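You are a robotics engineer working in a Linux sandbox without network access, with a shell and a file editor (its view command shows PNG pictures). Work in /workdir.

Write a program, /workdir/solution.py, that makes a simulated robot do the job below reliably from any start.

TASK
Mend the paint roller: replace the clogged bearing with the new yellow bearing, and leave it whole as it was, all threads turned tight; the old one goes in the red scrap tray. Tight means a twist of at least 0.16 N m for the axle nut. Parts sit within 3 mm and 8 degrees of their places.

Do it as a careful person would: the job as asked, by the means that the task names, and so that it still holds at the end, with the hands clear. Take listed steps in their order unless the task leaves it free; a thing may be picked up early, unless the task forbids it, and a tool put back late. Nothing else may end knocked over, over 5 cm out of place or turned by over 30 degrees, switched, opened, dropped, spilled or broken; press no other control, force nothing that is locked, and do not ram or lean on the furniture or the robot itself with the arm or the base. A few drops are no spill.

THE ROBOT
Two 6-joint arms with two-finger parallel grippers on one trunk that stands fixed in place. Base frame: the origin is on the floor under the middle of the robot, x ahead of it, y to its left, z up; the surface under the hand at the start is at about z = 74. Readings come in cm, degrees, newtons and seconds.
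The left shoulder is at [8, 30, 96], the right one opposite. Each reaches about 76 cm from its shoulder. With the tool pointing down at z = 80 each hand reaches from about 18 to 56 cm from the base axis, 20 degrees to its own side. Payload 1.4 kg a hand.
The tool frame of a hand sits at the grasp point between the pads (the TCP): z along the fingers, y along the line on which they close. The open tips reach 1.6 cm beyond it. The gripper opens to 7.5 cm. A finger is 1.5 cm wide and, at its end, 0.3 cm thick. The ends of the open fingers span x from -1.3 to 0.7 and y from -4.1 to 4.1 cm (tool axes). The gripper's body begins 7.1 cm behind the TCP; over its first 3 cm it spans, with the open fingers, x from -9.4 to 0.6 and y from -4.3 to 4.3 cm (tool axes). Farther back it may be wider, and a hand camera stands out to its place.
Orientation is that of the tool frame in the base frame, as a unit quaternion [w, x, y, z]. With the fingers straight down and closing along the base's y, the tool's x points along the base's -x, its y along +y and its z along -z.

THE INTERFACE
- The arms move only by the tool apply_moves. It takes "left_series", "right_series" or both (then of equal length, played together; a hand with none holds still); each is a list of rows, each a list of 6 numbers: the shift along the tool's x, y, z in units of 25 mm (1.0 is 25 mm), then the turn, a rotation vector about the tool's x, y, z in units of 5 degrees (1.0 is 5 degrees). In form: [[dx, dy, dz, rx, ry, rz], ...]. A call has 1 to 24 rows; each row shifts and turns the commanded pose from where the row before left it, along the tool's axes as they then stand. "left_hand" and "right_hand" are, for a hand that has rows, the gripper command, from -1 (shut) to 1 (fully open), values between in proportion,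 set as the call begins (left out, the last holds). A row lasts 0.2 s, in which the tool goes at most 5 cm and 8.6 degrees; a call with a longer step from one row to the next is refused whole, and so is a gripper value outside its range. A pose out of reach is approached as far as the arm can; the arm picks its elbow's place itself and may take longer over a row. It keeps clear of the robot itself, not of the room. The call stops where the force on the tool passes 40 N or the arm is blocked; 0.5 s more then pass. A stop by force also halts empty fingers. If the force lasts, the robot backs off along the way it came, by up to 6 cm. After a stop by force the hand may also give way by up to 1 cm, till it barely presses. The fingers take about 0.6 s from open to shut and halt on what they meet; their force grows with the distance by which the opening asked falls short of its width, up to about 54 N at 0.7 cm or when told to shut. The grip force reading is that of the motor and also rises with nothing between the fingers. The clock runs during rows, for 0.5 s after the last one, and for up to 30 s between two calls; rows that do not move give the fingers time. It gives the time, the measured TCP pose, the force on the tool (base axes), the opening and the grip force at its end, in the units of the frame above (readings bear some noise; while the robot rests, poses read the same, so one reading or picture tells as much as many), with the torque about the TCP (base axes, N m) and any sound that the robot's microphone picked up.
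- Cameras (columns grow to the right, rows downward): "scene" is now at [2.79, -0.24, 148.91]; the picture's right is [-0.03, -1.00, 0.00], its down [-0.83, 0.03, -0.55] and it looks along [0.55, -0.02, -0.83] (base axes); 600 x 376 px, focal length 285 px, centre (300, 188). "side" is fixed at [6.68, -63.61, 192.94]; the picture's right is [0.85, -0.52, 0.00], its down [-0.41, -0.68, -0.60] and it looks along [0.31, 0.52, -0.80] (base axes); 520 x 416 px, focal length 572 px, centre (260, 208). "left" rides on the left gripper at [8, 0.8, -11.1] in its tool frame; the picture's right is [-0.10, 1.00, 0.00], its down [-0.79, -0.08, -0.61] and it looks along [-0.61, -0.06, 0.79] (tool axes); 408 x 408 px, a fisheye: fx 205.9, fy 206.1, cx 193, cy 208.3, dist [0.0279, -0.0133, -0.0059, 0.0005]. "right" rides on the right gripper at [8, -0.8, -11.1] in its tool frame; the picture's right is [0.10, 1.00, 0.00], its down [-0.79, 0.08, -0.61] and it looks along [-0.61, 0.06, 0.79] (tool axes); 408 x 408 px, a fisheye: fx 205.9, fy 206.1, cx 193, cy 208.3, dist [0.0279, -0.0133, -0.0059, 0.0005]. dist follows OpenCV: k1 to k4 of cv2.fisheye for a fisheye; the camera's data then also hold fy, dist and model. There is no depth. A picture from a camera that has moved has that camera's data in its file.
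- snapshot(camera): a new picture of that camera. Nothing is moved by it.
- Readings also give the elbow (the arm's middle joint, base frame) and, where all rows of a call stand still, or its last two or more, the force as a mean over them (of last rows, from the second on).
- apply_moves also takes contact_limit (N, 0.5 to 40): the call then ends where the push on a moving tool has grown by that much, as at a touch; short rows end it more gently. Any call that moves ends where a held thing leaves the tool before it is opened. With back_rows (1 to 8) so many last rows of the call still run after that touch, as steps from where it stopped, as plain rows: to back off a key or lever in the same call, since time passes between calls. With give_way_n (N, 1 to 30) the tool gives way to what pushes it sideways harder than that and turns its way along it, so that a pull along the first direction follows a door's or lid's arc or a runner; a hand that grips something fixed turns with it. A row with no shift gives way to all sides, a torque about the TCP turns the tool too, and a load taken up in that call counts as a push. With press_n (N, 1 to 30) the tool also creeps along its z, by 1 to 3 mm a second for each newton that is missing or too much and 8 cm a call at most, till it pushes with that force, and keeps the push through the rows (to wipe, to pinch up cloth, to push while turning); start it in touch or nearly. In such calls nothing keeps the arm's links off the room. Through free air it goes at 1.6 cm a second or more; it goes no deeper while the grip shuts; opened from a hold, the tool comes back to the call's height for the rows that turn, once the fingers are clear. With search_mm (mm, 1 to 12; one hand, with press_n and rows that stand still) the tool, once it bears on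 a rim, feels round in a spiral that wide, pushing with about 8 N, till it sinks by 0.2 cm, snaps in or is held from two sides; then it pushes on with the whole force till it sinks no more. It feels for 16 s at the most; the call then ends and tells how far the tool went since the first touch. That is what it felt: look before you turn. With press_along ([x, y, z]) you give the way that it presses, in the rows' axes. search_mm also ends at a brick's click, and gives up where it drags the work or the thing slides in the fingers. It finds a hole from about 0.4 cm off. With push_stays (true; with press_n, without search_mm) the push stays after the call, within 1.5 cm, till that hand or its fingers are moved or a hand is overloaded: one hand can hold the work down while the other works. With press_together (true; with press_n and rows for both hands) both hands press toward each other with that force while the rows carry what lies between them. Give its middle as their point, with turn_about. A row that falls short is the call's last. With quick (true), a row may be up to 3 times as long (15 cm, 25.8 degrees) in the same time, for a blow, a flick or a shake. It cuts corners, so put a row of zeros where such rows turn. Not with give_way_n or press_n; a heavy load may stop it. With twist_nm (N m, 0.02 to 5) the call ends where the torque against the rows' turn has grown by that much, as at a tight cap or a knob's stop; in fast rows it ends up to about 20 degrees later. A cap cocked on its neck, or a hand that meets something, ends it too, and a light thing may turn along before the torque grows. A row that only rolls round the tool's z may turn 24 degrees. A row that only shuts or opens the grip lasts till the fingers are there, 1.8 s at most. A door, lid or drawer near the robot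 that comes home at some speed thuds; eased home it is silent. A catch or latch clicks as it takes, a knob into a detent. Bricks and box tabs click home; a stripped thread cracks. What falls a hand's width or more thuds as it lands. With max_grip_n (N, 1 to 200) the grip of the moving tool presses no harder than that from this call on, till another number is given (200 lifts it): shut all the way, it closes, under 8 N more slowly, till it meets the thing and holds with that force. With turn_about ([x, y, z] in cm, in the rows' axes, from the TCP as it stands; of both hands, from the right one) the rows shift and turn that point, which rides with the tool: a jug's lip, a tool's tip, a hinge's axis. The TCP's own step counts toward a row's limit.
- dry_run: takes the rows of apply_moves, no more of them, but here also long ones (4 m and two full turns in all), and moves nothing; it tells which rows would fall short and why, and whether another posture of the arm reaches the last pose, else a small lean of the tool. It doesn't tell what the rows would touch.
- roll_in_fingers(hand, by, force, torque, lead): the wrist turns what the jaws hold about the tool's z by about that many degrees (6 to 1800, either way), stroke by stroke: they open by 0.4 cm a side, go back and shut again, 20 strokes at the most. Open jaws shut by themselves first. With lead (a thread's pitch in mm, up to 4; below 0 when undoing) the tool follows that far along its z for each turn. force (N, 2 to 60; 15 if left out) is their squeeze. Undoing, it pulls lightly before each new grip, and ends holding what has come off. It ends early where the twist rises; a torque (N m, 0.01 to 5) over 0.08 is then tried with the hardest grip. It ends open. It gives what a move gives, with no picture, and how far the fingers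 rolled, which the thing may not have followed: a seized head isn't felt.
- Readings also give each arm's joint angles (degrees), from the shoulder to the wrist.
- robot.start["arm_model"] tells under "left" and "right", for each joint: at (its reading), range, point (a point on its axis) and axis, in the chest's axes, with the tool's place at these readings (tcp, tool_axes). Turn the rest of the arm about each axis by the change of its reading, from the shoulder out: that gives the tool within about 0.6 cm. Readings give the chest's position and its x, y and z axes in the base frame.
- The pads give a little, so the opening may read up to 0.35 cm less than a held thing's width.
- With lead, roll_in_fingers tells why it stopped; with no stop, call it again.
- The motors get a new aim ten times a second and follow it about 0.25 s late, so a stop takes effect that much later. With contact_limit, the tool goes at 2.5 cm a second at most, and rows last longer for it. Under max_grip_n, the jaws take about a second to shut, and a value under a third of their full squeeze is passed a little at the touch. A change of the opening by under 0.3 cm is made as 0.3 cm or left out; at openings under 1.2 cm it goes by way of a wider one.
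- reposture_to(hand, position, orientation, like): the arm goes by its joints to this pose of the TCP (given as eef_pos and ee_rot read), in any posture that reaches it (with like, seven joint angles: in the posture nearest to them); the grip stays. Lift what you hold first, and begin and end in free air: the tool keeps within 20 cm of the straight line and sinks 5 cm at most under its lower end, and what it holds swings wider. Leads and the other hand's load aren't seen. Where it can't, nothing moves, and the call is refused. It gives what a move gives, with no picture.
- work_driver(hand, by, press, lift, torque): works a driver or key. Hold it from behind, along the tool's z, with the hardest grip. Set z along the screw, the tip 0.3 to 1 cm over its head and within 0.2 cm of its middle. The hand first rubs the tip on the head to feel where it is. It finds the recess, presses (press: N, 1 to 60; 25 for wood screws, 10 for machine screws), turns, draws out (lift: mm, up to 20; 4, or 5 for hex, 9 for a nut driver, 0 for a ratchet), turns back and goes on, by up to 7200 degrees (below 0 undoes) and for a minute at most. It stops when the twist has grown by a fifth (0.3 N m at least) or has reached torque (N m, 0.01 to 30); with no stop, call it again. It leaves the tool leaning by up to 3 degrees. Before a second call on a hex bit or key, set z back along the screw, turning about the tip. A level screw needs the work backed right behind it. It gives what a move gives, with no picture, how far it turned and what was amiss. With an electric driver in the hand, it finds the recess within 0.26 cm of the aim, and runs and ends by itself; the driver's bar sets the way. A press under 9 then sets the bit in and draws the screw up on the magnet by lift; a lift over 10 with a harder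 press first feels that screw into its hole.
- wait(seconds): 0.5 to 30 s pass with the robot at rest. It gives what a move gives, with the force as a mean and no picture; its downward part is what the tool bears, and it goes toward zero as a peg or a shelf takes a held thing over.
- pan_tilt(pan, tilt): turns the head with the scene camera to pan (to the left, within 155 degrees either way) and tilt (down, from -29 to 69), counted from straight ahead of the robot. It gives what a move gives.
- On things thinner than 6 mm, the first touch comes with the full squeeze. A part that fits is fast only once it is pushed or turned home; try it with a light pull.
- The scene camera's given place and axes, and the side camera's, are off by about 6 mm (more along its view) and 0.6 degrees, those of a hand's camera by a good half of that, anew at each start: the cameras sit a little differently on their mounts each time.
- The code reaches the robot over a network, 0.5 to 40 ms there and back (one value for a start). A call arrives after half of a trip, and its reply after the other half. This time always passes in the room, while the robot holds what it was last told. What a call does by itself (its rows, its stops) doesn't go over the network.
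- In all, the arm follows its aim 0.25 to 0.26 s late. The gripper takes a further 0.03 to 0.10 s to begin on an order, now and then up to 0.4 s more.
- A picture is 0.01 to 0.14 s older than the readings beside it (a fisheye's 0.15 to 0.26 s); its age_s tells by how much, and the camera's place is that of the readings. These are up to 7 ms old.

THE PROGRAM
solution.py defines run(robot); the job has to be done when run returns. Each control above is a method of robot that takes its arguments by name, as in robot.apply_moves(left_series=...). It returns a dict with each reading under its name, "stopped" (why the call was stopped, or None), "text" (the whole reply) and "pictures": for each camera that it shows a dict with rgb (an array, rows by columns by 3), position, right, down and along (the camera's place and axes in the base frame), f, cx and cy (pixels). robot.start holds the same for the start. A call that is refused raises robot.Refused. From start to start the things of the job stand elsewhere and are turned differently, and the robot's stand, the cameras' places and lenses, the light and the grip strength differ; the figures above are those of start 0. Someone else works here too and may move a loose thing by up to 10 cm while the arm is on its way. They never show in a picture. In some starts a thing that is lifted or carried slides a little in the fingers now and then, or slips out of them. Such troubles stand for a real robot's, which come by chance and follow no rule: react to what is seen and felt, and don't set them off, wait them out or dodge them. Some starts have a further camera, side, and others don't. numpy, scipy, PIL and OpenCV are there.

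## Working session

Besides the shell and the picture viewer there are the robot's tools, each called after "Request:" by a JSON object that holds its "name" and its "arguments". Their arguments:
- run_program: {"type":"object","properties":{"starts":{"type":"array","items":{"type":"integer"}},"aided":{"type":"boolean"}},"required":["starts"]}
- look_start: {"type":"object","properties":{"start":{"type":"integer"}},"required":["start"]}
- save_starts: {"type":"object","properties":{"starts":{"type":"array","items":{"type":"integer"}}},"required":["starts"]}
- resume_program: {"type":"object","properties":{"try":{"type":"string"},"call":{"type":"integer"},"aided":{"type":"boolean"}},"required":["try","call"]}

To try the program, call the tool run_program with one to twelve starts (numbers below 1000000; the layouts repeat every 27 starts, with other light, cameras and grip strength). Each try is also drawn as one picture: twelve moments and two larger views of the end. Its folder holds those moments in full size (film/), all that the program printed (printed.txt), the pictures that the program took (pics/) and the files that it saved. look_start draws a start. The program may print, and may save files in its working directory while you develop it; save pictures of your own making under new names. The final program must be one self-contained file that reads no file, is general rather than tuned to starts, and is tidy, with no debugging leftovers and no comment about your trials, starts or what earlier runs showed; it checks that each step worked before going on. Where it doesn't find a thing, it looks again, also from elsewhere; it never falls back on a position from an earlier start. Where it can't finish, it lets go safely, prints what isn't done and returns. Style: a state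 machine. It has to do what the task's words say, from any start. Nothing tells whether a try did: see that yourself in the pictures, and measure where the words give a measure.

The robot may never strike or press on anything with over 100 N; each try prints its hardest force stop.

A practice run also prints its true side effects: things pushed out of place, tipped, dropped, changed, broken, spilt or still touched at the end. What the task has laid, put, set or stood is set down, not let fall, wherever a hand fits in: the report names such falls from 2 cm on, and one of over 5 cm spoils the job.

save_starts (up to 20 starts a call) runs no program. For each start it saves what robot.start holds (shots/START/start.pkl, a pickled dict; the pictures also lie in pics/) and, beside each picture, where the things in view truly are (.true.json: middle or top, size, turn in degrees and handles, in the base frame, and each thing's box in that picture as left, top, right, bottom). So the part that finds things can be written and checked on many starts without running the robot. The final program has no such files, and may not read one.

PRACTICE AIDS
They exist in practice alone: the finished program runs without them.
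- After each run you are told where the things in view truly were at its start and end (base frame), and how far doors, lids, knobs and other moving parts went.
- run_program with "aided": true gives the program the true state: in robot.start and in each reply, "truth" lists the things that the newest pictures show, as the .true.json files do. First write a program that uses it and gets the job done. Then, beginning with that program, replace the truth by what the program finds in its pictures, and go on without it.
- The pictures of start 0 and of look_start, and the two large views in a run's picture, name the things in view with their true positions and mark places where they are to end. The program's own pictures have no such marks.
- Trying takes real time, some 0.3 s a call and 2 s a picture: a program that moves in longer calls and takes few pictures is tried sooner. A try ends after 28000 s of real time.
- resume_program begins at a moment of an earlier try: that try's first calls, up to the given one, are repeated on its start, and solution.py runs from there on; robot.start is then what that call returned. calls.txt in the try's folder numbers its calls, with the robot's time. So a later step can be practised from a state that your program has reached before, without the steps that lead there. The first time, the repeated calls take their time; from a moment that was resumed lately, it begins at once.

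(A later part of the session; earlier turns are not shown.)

Request:
{"name": "save_starts", "arguments": {"starts": [220,221,222,223,224,225,226,227,228,229,230,231,232,233,234,235,236,237,238,239]}}

```text
shots/220: start.pkl, pics/000_scene.true.json, pics/000_right.true.json, pics/000_left.true.json, pics/000_side.true.json
shots/221: start.pkl, pics/000_scene.true.json, pics/000_right.true.json, pics/000_left.true.json, pics/000_side.true.json
shots/222: start.pkl, pics/000_scene.true.json, pics/000_right.true.json, pics/000_left.true.json, pics/000_side.true.json
shots/223: start.pkl, pics/000_scene.true.json, pics/000_right.true.json, pics/000_left.true.json, pics/000_side.true.json
shots/224: start.pkl, pics/000_scene.true.json, pics/000_right.true.json, pics/000_left.true.json, pics/000_side.true.json
shots/225: start.pkl, pics/000_scene.true.json, pics/000_right.true.json, pics/000_left.true.json, pics/000_side.true.json
shots/226: start.pkl, pics/000_scene.true.json, pics/000_right.true.json, pics/000_left.true.json, pics/000_side.true.json
shots/227: start.pkl, pics/000_scene.true.json, pics/000_right.true.json, pics/000_left.true.json, pics/000_side.true.json
shots/228: start.pkl, pics/000_scene.true.json, pics/000_right.true.json, pics/000_left.true.json, pics/000_side.true.json
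shots/229: start.pkl, pics/000_scene.true.json, pics/000_right.true.json, pics/000_left.true.json, pics/000_side.true.json
shots/230: start.pkl, pics/000_scene.true.json, pics/000_right.true.json, pics/000_left.true.json, pics/000_side.true.json
shots/231: start.pkl, pics/000_scene.true.json, pics/000_right.true.json, pics/000_left.true.json, pics/000_side.true.json
shots/232: start.pkl, pics/000_scene.true.json, pics/000_right.true.json, pics/000_left.true.json, pics/000_side.true.json
shots/233: start.pkl, pics/000_scene.true.json, pics/000_right.true.json, pics/000_left.true.json, pics/000_side.true.json
shots/234: start.pkl, pics/000_scene.true.json, pics/000_right.true.json, pics/000_left.true.json, pics/000_side.true.json
shots/235: start.pkl, pics/000_scene.true.json, pics/000_right.true.json, pics/000_left.true.json, pics/000_side.true.json
shots/236: start.pkl, pics/000_scene.true.json, pics/000_right.true.json, pics/000_left.true.json, pics/000_side.true.json
shots/237: start.pkl, pics/000_scene.true.json, pics/000_right.true.json, pics/000_left.true.json, pics/000_side.true.json
shots/238: start.pkl, pics/000_scene.true.json, pics/000_right.true.json, pics/000_left.true.json, pics/000_side.true.json
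shots/239: start.pkl, pics/000_scene.true.json, pics/000_right.true.json, pics/000_left.true.json, pics/000_side.true.json
```

Request:
{"name": "save_starts", "arguments": {"starts": [240,241,242,243,244,245,246,247,248,249,250,251,252,253,254,255,256,257,258,259]}}

```text
shots/240: start.pkl, pics/000_scene.true.json, pics/000_right.true.json, pics/000_left.true.json, pics/000_side.true.json
shots/241: start.pkl, pics/000_scene.true.json, pics/000_right.true.json, pics/000_left.true.json, pics/000_side.true.json
shots/242: start.pkl, pics/000_scene.true.json, pics/000_right.true.json, pics/000_left.true.json, pics/000_side.true.json
shots/243: start.pkl, pics/000_scene.true.json, pics/000_right.true.json, pics/000_left.true.json, pics/000_side.true.json
shots/244: start.pkl, pics/000_scene.true.json, pics/000_right.true.json, pics/000_left.true.json, pics/000_side.true.json
shots/245: start.pkl, pics/000_scene.true.json, pics/000_right.true.json, pics/000_left.true.json, pics/000_side.true.json
shots/246: start.pkl, pics/000_scene.true.json, pics/000_right.true.json, pics/000_left.true.json, pics/000_side.true.json
shots/247: start.pkl, pics/000_scene.true.json, pics/000_right.true.json, pics/000_left.true.json, pics/000_side.true.json
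shots/248: start.pkl, pics/000_scene.true.json, pics/000_right.true.json, pics/000_left.true.json, pics/000_side.true.json
shots/249: start.pkl, pics/000_scene.true.json, pics/000_right.true.json, pics/000_left.true.json, pics/000_side.true.json
shots/250: start.pkl, pics/000_scene.true.json, pics/000_right.true.json, pics/000_left.true.json, pics/000_side.true.json
shots/251: start.pkl, pics/000_scene.true.json, pics/000_right.true.json, pics/000_left.true.json, pics/000_side.true.json
shots/252: start.pkl, pics/000_scene.true.json, pics/000_right.true.json, pics/000_left.true.json, pics/000_side.true.json
shots/253: start.pkl, pics/000_scene.true.json, pics/000_right.true.json, pics/000_left.true.json, pics/000_side.true.json
shots/254: start.pkl, pics/000_scene.true.json, pics/000_right.true.json, pics/000_left.true.json, pics/000_side.true.json
shots/255: start.pkl, pics/000_scene.true.json, pics/000_right.true.json, pics/000_left.true.json, pics/000_side.true.json
shots/256: start.pkl, pics/000_scene.true.json, pics/000_right.true.json, pics/000_left.true.json, pics/000_side.true.json
shots/257: start.pkl, pics/000_scene.true.json, pics/000_right.true.json, pics/000_left.true.json, pics/000_side.true.json
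shots/258: start.pkl, pics/000_scene.true.json, pics/000_right.true.json, pics/000_left.true.json, pics/000_side.true.json
shots/259: start.pkl, pics/000_scene.true.json, pics/000_right.true.json, pics/000_left.true.json, pics/000_side.true.json
```

Request:
{"name": "save_starts", "arguments": {"starts": [260,261,262,263,264,265,266,267,268,269,270,271,272,273,274,275,276,277,278,279]}}

```text
shots/260: start.pkl, pics/000_scene.true.json, pics/000_right.true.json, pics/000_left.true.json, pics/000_side.true.json
shots/261: start.pkl, pics/000_scene.true.json, pics/000_right.true.json, pics/000_left.true.json, pics/000_side.true.json
shots/262: start.pkl, pics/000_scene.true.json, pics/000_right.true.json, pics/000_left.true.json, pics/000_side.true.json
shots/263: start.pkl, pics/000_scene.true.json, pics/000_right.true.json, pics/000_left.true.json, pics/000_side.true.json
shots/264: start.pkl, pics/000_scene.true.json, pics/000_right.true.json, pics/000_left.true.json, pics/000_side.true.json
shots/265: start.pkl, pics/000_scene.true.json, pics/000_right.true.json, pics/000_left.true.json, pics/000_side.true.json
shots/266: start.pkl, pics/000_scene.true.json, pics/000_right.true.json, pics/000_left.true.json, pics/000_side.true.json
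shots/267: start.pkl, pics/000_scene.true.json, pics/000_right.true.json, pics/000_left.true.json, pics/000_side.true.json
shots/268: start.pkl, pics/000_scene.true.json, pics/000_right.true.json, pics/000_left.true.json, pics/000_side.true.json
shots/269: start.pkl, pics/000_scene.true.json, pics/000_right.true.json, pics/000_left.true.json, pics/000_side.true.json
shots/270: start.pkl, pics/000_scene.true.json, pics/000_right.true.json, pics/000_left.true.json, pics/000_side.true.json
shots/271: start.pkl, pics/000_scene.true.json, pics/000_right.true.json, pics/000_left.true.json, pics/000_side.true.json
shots/272: start.pkl, pics/000_scene.true.json, pics/000_right.true.json, pics/000_left.true.json, pics/000_side.true.json
shots/273: start.pkl, pics/000_scene.true.json, pics/000_right.true.json, pics/000_left.true.json, pics/000_side.true.json
shots/274: start.pkl, pics/000_scene.true.json, pics/000_right.true.json, pics/000_left.true.json, pics/000_side.true.json
shots/275: start.pkl, pics/000_scene.true.json, pics/000_right.true.json, pics/000_left.true.json, pics/000_side.true.json
shots/276: start.pkl, pics/000_scene.true.json, pics/000_right.true.json, pics/000_left.true.json, pics/000_side.true.json
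shots/277: start.pkl, pics/000_scene.true.json, pics/000_right.true.json, pics/000_left.true.json, pics/000_side.true.json
shots/278: start.pkl, pics/000_scene.true.json, pics/000_right.true.json, pics/000_left.true.json, pics/000_side.true.json
shots/279: start.pkl, pics/000_scene.true.json, pics/000_right.true.json, pics/000_left.true.json, pics/000_side.true.json
```

Request:
{"name": "save_starts", "arguments": {"starts": [280,281,282,283,284,285,286,287,288,289,290,291,292,293,294,295,296,297,298,299]}}

```text
shots/280: start.pkl, pics/000_scene.true.json, pics/000_right.true.json, pics/000_left.true.json, pics/000_side.true.json
shots/281: start.pkl, pics/000_scene.true.json, pics/000_right.true.json, pics/000_left.true.json, pics/000_side.true.json
shots/282: start.pkl, pics/000_scene.true.json, pics/000_right.true.json, pics/000_left.true.json, pics/000_side.true.json
shots/283: start.pkl, pics/000_scene.true.json, pics/000_right.true.json, pics/000_left.true.json, pics/000_side.true.json
shots/284: start.pkl, pics/000_scene.true.json, pics/000_right.true.json, pics/000_left.true.json, pics/000_side.true.json
shots/285: start.pkl, pics/000_scene.true.json, pics/000_right.true.json, pics/000_left.true.json, pics/000_side.true.json
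shots/286: start.pkl, pics/000_scene.true.json, pics/000_right.true.json, pics/000_left.true.json, pics/000_side.true.json
shots/287: start.pkl, pics/000_scene.true.json, pics/000_right.true.json, pics/000_left.true.json, pics/000_side.true.json
shots/288: start.pkl, pics/000_scene.true.json, pics/000_right.true.json, pics/000_left.true.json, pics/000_side.true.json
shots/289: start.pkl, pics/000_scene.true.json, pics/000_right.true.json, pics/000_left.true.json, pics/000_side.true.json
shots/290: start.pkl, pics/000_scene.true.json, pics/000_right.true.json, pics/000_left.true.json, pics/000_side.true.json
shots/291: start.pkl, pics/000_scene.true.json, pics/000_right.true.json, pics/000_left.true.json, pics/000_side.true.json
shots/292: start.pkl, pics/000_scene.true.json, pics/000_right.true.json, pics/000_left.true.json, pics/000_side.true.json
shots/293: start.pkl, pics/000_scene.true.json, pics/000_right.true.json, pics/000_left.true.json, pics/000_side.true.json
shots/294: start.pkl, pics/000_scene.true.json, pics/000_right.true.json, pics/000_left.true.json, pics/000_side.true.json
shots/295: start.pkl, pics/000_scene.true.json, pics/000_right.true.json, pics/000_left.true.json, pics/000_side.true.json
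shots/296: start.pkl, pics/000_scene.true.json, pics/000_right.true.json, pics/000_left.true.json, pics/000_side.true.json
shots/297: start.pkl, pics/000_scene.true.json, pics/000_right.true.json, pics/000_left.true.json, pics/000_side.true.json
shots/298: start.pkl, pics/000_scene.true.json, pics/000_right.true.json, pics/000_left.true.json, pics/000_side.true.json
shots/299: start.pkl, pics/000_scene.true.json, pics/000_right.true.json, pics/000_left.true.json, pics/000_side.true.json
```

```bash
cd /workdir; wc -l src/*.py; cat dev/build.sh; ls runs | tail -20
```

```text
  290 src/a_geom.py
  141 src/b_board.py
  196 src/c_parts.py
  315 src/d_arm.py
  436 src/e_hand.py
  510 src/f_job.py
 1888 total
#!/bin/bash
cd /workdir; cat src/*.py dev/harness.py "$@" > solution.py; python3 -m py_compile solution.py
035_start45
035_start46
035_start48
035_start50
035_start57
035_start66
035_start67
036_start41
036_start42
036_start44
036_start47
036_start49
036_start51
036_start52
036_start53
036_start57
036_start66
036_start67
036_start93
037_start0
```

```bash
cd /workdir; cat src/a_geom.py src/b_board.py
```

```text
from contextlib import suppress

import cv2
import numpy as np
from scipy.ndimage import map_coordinates
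from scipy.spatial.transform import Rotation

UP = np.array([0.0, 0.0, 1.0])
FINGERS_DOWN = np.diag([-1.0, 1.0, -1.0])
REAL_JOINTS = [0, 1, 3, 4, 5, 6]


# ---------------------------------------------------------------- geometry

def unit(v):
    v = np.asarray(v, float)
    return v / np.maximum(np.linalg.norm(v, axis=-1, keepdims=True), 1e-12)


def turn(vector):
    """The matrix of a rotation vector in degrees."""
    return cv2.Rodrigues(np.radians(np.asarray(vector, float)))[0]


def turn_of(matrix):
    """The rotation vector, in degrees, of a matrix."""
    return np.degrees(Rotation.from_matrix(matrix).as_rotvec())


def angle_between(a, b):
    return float(np.degrees(np.arccos(np.clip(unit(a) @ unit(b), -1, 1))))


class Pose:
    """A place p and axes R; `a @ b` chains two poses, `a(points)` maps points."""

    def __init__(self, p=(0, 0, 0), R=np.eye(3)):
        self.p, self.R = np.array(p, float), np.array(R, float)

    def __matmul__(self, other):
        return Pose(self(other.p), self.R @ other.R)

    def __call__(self, points):
        return np.asarray(points, float) @ self.R.T + self.p

    @property
    def inv(self):
        return Pose(-self.R.T @ self.p, self.R.T)

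    def shifted(self, by):
        return Pose(self.p + by, self.R)

    def nudged(self, step):
        """Shifted by step[:3] and turned about its own place by step[3:], in the outer axes."""
        return Pose(self.p + step[:3], turn(step[3:]) @ self.R)

    def step_to(self, other):
        return np.r_[other.p - self.p, turn_of(other.R @ self.R.T)]


def upright(x, y, z, heading=0.0):
    return Pose((x, y, z), turn([0, 0, heading]))


def tool_axes(heading, lean=0.0):
    """Fingers down, the camera behind them as seen along `heading`; `lean` points them ahead."""
    return turn([0, 0, heading]) @ turn([0, -lean, 0]) @ FINGERS_DOWN


def wrapped(angle):
    return (angle + 180) % 360 - 180


def heading_of(tool):
    return np.degrees(np.arctan2(-tool.R[0, 1], tool.R[1, 1]))


def derivative(function, size, step=1e-2):
    """The Jacobian at zero of a function of `size` numbers, along a new last axis."""
    base = function(np.zeros(size))
    return np.stack([(function(e * step) - base) / step for e in np.eye(size)], -1)


class Cylinder:
    """A solid about the z axis of a pose."""

    def __init__(self, pose, radius, low, high):
        self.pose, self.radius, self.low, self.high = pose, radius, low, high

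    def distance(self, points):
        x, y, z = self.pose.inv(points).T
        return np.maximum(np.hypot(x, y) - self.radius, np.maximum(self.low - z, z - self.high))

    def hides(self, points, eye, depth=1.0):
        """Which lines of sight meet it, up to `depth` times the way to their points."""
        eye = self.pose.inv(eye)
        way = self.pose.inv(points) - eye
        ends = np.sort((np.array([self.low + 0.01, self.high - 0.01]) - eye[2]) / (way[:, 2:] + 1e-9), axis=1)
        first, last = np.maximum(ends[:, 0], 0), np.minimum(ends[:, 1], depth)
        nearest = np.clip(-(way[:, :2] @ eye[:2]) / ((way[:, :2] ** 2).sum(1) + 1e-9), first, last)
        return (first < last) & (np.linalg.norm(eye[:2] + way[:, :2] * nearest[:, None], axis=1) < self.radius - 0.01)


class Box:
    """A solid between two corners, along the axes of a pose."""

    def __init__(self, pose, low, high):
        self.pose, self.corners = pose, np.array([low, high], float)

    def distance(self, points):
        points = self.pose.inv(points)
        return np.maximum(self.corners[0] - points, points - self.corners[1]).max(1)

    def hides(self, points, eye, depth=1.0):
        eye = self.pose.inv(eye)
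        ends = np.sort((self.corners - eye)[:, None] / (self.pose.inv(points) - eye + 1e-9), axis=0)
        return np.maximum(ends[0].max(1), 0) < np.minimum(ends[1].min(1), depth)


class Kinematics:
    def __init__(self, start, side):
        model = start["arm_model"][side]
        chest = Pose(start["chest position"], np.array(start["chest axes"]).T)
        self.home = np.array(model["at"])[REAL_JOINTS]
        self.limits = np.array(model["range"])[REAL_JOINTS]
        self.points = chest(np.array(model["point"])[REAL_JOINTS])
        self.axes = unit(np.array(model["axis"])[REAL_JOINTS] @ chest.R.T)
        self.tool = chest @ Pose(model["tcp"], Rotation.from_matrix(np.array(model["tool_axes"]).T).as_matrix())

    def chain(self, q):
        """The tool's pose, and each joint's place and axis."""
        link, points, axes = Pose(), [], []
        for point, axis, angle in zip(self.points, self.axes, q - self.home):
            points.append(link(point))
            axes.append(link.R @ axis)
            R = turn(axis * angle)
            link = link @ Pose(point - R @ point, R)
        return link @ self.tool, np.array(points), np.array(axes)

    def pose(self, q):
        return self.chain(q)[0]

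    def solve(self, goal, seed):
        """The joint angles nearest to `seed` for a pose, and whether they get there."""
        q = np.array(seed, float)
        for _ in range(40):
            pose, points, axes = self.chain(q)
            error = pose.step_to(goal)
            if np.abs(error).max() < 2e-3:
                return q, True
            J = np.vstack([np.radians(np.cross(axes, pose.p - points)).T, axes.T])
            step = np.linalg.solve(J.T @ J + 1e-4 * np.eye(6), J.T @ error)
            q += step * min(1.0, 20 / np.abs(step).max())
            q[2] = max(q[2], 5.0)
        return q, False

    def margin(self, q):
        """Degrees left to the nearest joint limit or to a stretched elbow."""
        return min((q - self.limits[:, 0]).min(), (self.limits[:, 1] - q).min(), (q[2] - 20) / 2)


# ---------------------------------------------------------------- pictures

class View:
    """A picture with its lens and its camera's pose."""

    def __init__(self, picture):
        self.rgb = np.asarray(picture["rgb"], np.float32)
        axes = np.array([picture["right"], picture["down"], picture["along"]]).T
        self.pose = Pose(picture["position"], Rotation.from_matrix(axes).as_matrix())
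        self.focal = np.array([picture["f"], picture.get("fy", picture["f"])])
        self.centre = np.array([picture["cx"], picture["cy"]]) - 0.5
        self.fisheye = picture["dist"] if picture.get("model") == "fisheye" else None
        self.free = np.ones(self.rgb.shape[:2], bool)
        self.tints, self.screens = None, []        # screens: solids that hide things in this picture alone

    def bend(self, angle):
        k, a = self.fisheye, angle * angle
        return 1 + a * (k[0] + a * (k[1] + a * (k[2] + a * k[3])))

    def project(self, points, pose=None):
        pose = pose or self.pose
        X = (np.asarray(points, float) - pose.p) @ pose.R
        if self.fisheye is None:
            return X[..., :2] / np.maximum(X[..., 2:], 1e-3) * self.focal + self.centre
        r = np.hypot(X[..., 0], X[..., 1]) + 1e-12
        angle = np.minimum(np.arctan2(r, X[..., 2]), 1.5)
        return X[..., :2] * (angle * self.bend(angle) / r)[..., None] * self.focal + self.centre

    def rays(self, pixels):
        m = (np.asarray(pixels, float) - self.centre) / self.focal
        if self.fisheye is None:
            return unit(np.concatenate([m, np.ones_like(m[..., :1])], -1)) @ self.pose.R.T
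        bent = np.linalg.norm(m, axis=-1, keepdims=True) + 1e-12
        angle = bent
        for _ in range(6):
            angle = bent / self.bend(angle)
        return np.concatenate([m * np.sin(angle) / bent, np.cos(angle)], -1) @ self.pose.R.T

    def on_level(self, pixels, z):
        rays = self.rays(pixels)
        return self.pose.p + rays * (z - self.pose.p[2]) / np.minimum(rays[..., 2:], -1e-3)

    def look_up(self, image, pixels, outside=0):
        i = np.round(pixels).astype(int)
        h, w = image.shape[:2]
        inside = (i[..., 0] >= 0) & (i[..., 0] < w) & (i[..., 1] >= 0) & (i[..., 1] < h)
        values = image[np.clip(i[..., 1], 0, h - 1), np.clip(i[..., 0], 0, w - 1)]
        values[~inside] = outside
        return values

    def sees(self, points, solids, pose=None):
        pose = pose or self.pose
        seen = self.look_up(self.free, self.project(points, pose), False)
        for solid in solids + self.screens:
            seen &= ~solid.hides(points, pose.p, 0.965)
        return seen

    def normals(self, points, tangents, outward, pose=None):
        """The unit directions in the picture that cross edges outward."""
        pixels = self.project(points, pose)
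        along = self.project(points + 0.01 * tangents, pose) - pixels
        normals = unit(np.c_[along[:, 1], -along[:, 0]])
        side = ((self.project(points + 0.01 * outward, pose) - pixels) * normals).sum(1)
        return normals * np.where(side < 0, -1, 1)[:, None]


def blur(image, sigma):
    return cv2.GaussianBlur(np.asarray(image, np.float32), (0, 0), sigma)


def sample(image, pixels):
    return map_coordinates(image, [pixels[..., 1], pixels[..., 0]], order=1, mode="nearest")


def line_points(a, b, count):
    a, b = np.array(a, float), np.array(b, float)
    return a + (b - a) * ((np.arange(count) + 0.5) / count)[:, None]


def steepest_drop(image, pixels, normals, reach, least):
    """How far along each normal the image falls most steeply, and where there is such an edge.

    In an image with several channels, the fall is from the colour inside to the colour outside.
    """
    t = np.arange(-reach - 1, reach + 1.01, 0.25)
    line = pixels[:, None] + normals[:, None] * t[None, :, None]
    beside = np.c_[-normals[:, 1], normals[:, 0]][:, None]
    profile = np.stack([sum(sample(channel, line + beside * k) for k in (-1, 0, 1)) / 3
                        for channel in np.moveaxis(np.atleast_3d(image), 2, 0)], -1)
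    way = unit(profile[:, 0] - profile[:, -1]) if image.ndim == 3 else np.ones((len(pixels), 1))
    drop = np.einsum("ptc,pc->pt", profile[:, :-6] - profile[:, 6:], way)
    k = np.clip(drop.argmax(1), 1, drop.shape[1] - 2)
    a, b, c = (drop[np.arange(len(k)), k + d] for d in (-1, 0, 1))
    peak = np.clip(0.5 * (a - c) / np.minimum(a - 2 * b + c, -1e-6), -1, 1)
    return t[3:-3][k] + 0.25 * peak, (b >= a) & (b >= c) & (b > least)


def fit_outline(view, outline, spread, inside, edges, least, weight, stages=((4, 1.5), (3, 0.8), (2, 0.4), (2, 0.3))):
    """Fits a model's outline to a picture, from a guess with the covariance `spread`.

    outline(step) gives what is in sight after a step from the guess: a function from steps to its pixels, and the
    normals. A random search on the image `inside`, high within the outline, comes first; then the `edges` refine it.
    Returns the step, the information on it, and the share of the outline that lies on an edge.
    """
    size = len(spread)
    prior, step = np.linalg.inv(spread), np.zeros(size)
    pixels_at, normals = outline(step)
    if len(normals) < 20:
        return step, np.zeros((size, size)), 0.0
    if inside is not None:
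        pixels, J, random = pixels_at(step)[::2], derivative(pixels_at, size)[::2], np.random.default_rng(0)
        for width, margin in ((1.3, 3), (0.4, 2), (0.15, 1.5)):
            trials = step + random.multivariate_normal(np.zeros(size), spread * width ** 2, 2000)
            moved, across = pixels + np.einsum("pij,tj->tpi", J, trials), margin * normals[::2]
            contrast = (view.look_up(inside, moved - across) - view.look_up(inside, moved + across)).mean(1)
            step = trials[(contrast - 0.004 * np.einsum("ti,ij,tj->t", trials, prior, trials)).argmax()]
    for reach, scale in stages:
        pixels_at, normals = outline(step)
        if len(normals) < 20:
            return step, np.zeros((size, size)), 0.0
        offsets, found = steepest_drop(edges, pixels_at(step), normals, reach, least)
        A = np.einsum("pi,pij->pj", normals, derivative(lambda d: pixels_at(step + d), size))[found]
        more, b = np.zeros(size), offsets[found]
        for _ in range(8):
            w = weight / (1 + ((b - A @ more) / scale) ** 2)
            information = A.T @ (A * w[:, None])
            more = np.linalg.solve(information + prior, A.T @ (w * b) - prior @ step)
        step = step + more
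    return step, information, (np.abs(b - A @ more) < 0.75).sum() / max(len(normals), 30)


# ---------------------------------------------------------------- the board and the fingers in a picture
# Work frame: the origin is on the board's top under the axle, x points along the handle, z up.

BOARD_HEIGHT = 74.9                # about, in the base frame
BOARD = (-8.0, 26.0, -57.0, 5.0)
PLATE = (-3.48, 19.05, -3.98, 3.98)
TABLE_TOP, PLATE_TOP = -0.9, 0.8
HANDLE, HANDLE_HEIGHT = (7.0, 19.0, -1.2, 1.2), 9.3
BOARD_EDGE_Z = (-0.37, 0.0)        # the height of the outline where a side faces the camera, and where not
PLATE_EDGE_Z = (0.54, PLATE_TOP)

# A finger's outline in the tool frame, y counted outward from its pad.
FINGER_BACK = np.array([[-0.77, 0, 0.95], [-1.67, 0, -0.1], [-2.32, 0, -1.15], [-3.07, 0, -2.35]])
FINGER_FRONT = np.array([[0.86, 0.165, 0.75], [0.86, 0.45, -1.05], [0.86, 0.786, -2.15],
                         [0.86, 1.476, -3.75], [0.86, 2.016, -5.05]])


def slab_edges(bounds, heights, spacing, eye):
    """Points on the outline of a flat box, and their outward normals."""
    x0, x1, y0, y1 = bounds
    corners = np.array([(x0, y0), (x1, y0), (x1, y1), (x0, y1), (x0, y0)])
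    points, normals = [], []
    for a, b in zip(corners[:-1], corners[1:]):
        outward = unit([b[1] - a[1], a[0] - b[0], 0])
        z = heights[0] if (eye[:2] - a) @ outward[:2] > 0 else heights[1]
        points.append(line_points((*a, z), (*b, z), int(np.linalg.norm(b - a) / spacing))[1:-1])
        normals.append(np.tile(outward, (len(points[-1]), 1)))
    return np.vstack(points), np.vstack(normals)


def woodiness(view):
    warmth = (view.rgb[..., 0] - view.rgb[..., 2]) / (view.rgb.sum(2) + 30)
    return blur(np.clip((warmth - 0.03) / 0.12, 0, 1), 1.2)


def inset(bounds, points):
    """How far points lie inside a rectangle."""
    x0, x1, y0, y1 = bounds
    x, y = points[..., 0], points[..., 1]
    return np.minimum(np.minimum(x - x0, x1 - x), np.minimum(y - y0, y1 - y))


def level_grid(bounds, spacing, z=0.0):
    x0, x1, y0, y1 = bounds
    x, y = np.meshgrid(np.arange(x0, x1 + 1e-6, spacing), np.arange(y0, y1 + 1e-6, spacing), indexing="ij")
    return np.stack([x, y, np.full(x.shape, float(z))], -1)


def mean_over(image, region):
    """At each pixel, the image's mean over a region about it."""
    return cv2.filter2D(np.asarray(image, np.float32), -1, region / region.sum())


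def find_board(view, robot_solids):
    """The work frame in the base frame, from a picture of the head's camera, or None."""
    grid = level_grid((-40, 130, -110, 110), 1.0, BOARD_HEIGHT)
    seen = view.sees(grid.reshape(-1, 3), robot_solids(Pose())).reshape(grid.shape[:2])
    wood = np.where(seen, view.look_up(woodiness(view), view.project(grid)), 0.5)
    bluish = blur(np.clip(5 * (view.rgb[..., 2] - view.rgb[..., 0]) / (view.rgb.sum(2) + 30) - 0.5, 0, 1), 1.0)
    blue = view.look_up(bluish, view.project(grid + HANDLE_HEIGHT * UP))
    best, board = -1.0, None
    for heading in range(0, 360, 3):
        near = upright(0, 0, 0, heading).inv(level_grid((-66, 66, -66, 66), 1.0))
        edge, plate = inset(BOARD, near), inset(PLATE, near)
        score = (mean_over(wood, abs(edge - 2) < 2) - mean_over(wood, abs(edge + 2) < 2)
                 + 0.4 * (mean_over(wood, edge > 0) - mean_over(wood, plate > 0)) + mean_over(blue, inset(HANDLE, near) > 0))
        if score.max() > best:
            best, board = score.max(), upright(*grid.reshape(-1, 3)[score.argmax()], heading)

    camera = board.inv @ view.pose
    H = derivative(lambda d: camera.step_to(Pose().nudged(d).inv @ camera), 6)
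    spread = np.eye(9) * 1e-4
    spread[:6, :6] = H @ np.diag(np.array([1.2, 1.2, 0.7, 0.5, 0.5, 2.0]) ** 2) @ H.T
    solids = frame_solids(Pose()) + [Cylinder(Pose(), 2.8, 3, 15)] + robot_solids(board)
    step, _, agreement = fit_camera(view, camera, np.zeros(3), spread, solids)
    fitted = view.pose @ camera.nudged(step[:6]).inv
    if agreement > 0.55:
        return upright(*fitted.p[:2], (fitted.p[2] + 2 * BOARD_HEIGHT) / 3, turn_of(fitted.R)[2])


def fit_camera(view, camera, plate, spread, solids):
    """Fits a camera's pose and the base plate's place (x, y, heading) to the edges of the board and the plate."""
    board_points, board_normals = slab_edges(BOARD, BOARD_EDGE_Z, 0.7, camera.p)
    plate_points, plate_normals = slab_edges(PLATE, PLATE_EDGE_Z, 0.4, camera.p)
    outward = np.vstack([board_normals, -plate_normals])

    def points_at(step):
        x, y, heading = plate + step[6:]
        return np.vstack([board_points, upright(x, y, 0, heading)(plate_points)])

    def outline(step):
        points, pose = points_at(step), camera.nudged(step[:6])
        seen = view.sees(points, solids, pose)
        normals = view.normals(points, np.cross(outward, UP), outward, pose)[seen]
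        return lambda s: view.project(points_at(s)[seen], camera.nudged(s[:6])), normals

    rough = (np.diag(spread).reshape(3, 3).sum(1) > (0.2, 0.8, 1.0)).any()
    warmth = blur(view.rgb[..., 0] - view.rgb[..., 2], 0.7)
    return fit_outline(view, outline, spread, woodiness(view) if rough else None, warmth, 12, 3.0,
                       ((6, 2.5), (4, 1.5), (3, 0.8), (2, 0.4), (2, 0.3)))


def fit_mount(view, given, width):
    """The camera's true pose in the tool frame, from the outline of the open fingers, and the share that agrees."""
    points, tangents, outward = [], [], []
    for side in (-1, 1):
        for edge, out in ((FINGER_BACK, -side), (FINGER_FRONT, side)):
            corners = (edge + [0, width / 2, 0]) * [1, side, 1]
            for a, b in zip(corners[:-1], corners[1:]):
                points.append(line_points(a, b, 6))
                tangents.append(np.tile(unit(b - a), (6, 1)))
                outward.append(np.tile([0.0, out, 0.0], (6, 1)))
    points, tangents, outward = np.vstack(points), np.vstack(tangents), np.vstack(outward)

    def outline(step):
        return lambda s: view.project(points, given.nudged(s)), view.normals(points, tangents, outward, given.nudged(step))

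    darkness = -blur(np.minimum(view.rgb.mean(2), 110), 0.7)
    step, _, agreement = fit_outline(view, outline, np.eye(6), None, darkness, 12, 1 / 6,
                                     ((14, 4), (8, 2), (4, 1), (3, 0.5), (3, 0.5)))
    return given.nudged(step), agreement


def hand_mask(view, mount, width):
    """The pixels of a hand camera that lie in the lens's circle and are not covered by the gripper."""
    h, w = view.rgb.shape[:2]
    covered = np.zeros((h, w), np.uint8)
    for side in (-1, 1):
        finger = np.vstack([[[0.2, 0, 1.6], [0.8, 0.2, 1.6]], FINGER_FRONT, [[0.86, 2.5, -7.0], [0.86, 0, -7.0], [-6, 0, -6.0]],
                            FINGER_BACK[::-1]])
        outline = view.project((finger + [0, width / 2, 0]) * [1, side, 1], mount)
        cv2.fillConvexPoly(covered, cv2.convexHull(np.round(outline).astype(np.int32)), 1)
    rail = view.project(line_points((0.8, -7, -6.6), (0.8, 7, -6.6), 15), mount)
    body = np.vstack([rail, [[rail[-1, 0] - 40, h], [rail[0, 0] + 40, h]]])
    cv2.fillPoly(covered, [np.round(body).astype(np.int32)], 1)
    rows, columns = np.mgrid[:h, :w]
    in_circle = np.hypot(columns - view.centre[0], rows - view.centre[1]) < 1.04 * view.focal[0]
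    in_circle &= (np.minimum(rows, h - 1 - rows) > 3) & (np.minimum(columns, w - 1 - columns) > 3)
    return in_circle & (cv2.dilate(covered, np.ones((5, 5), np.uint8)) == 0)
```

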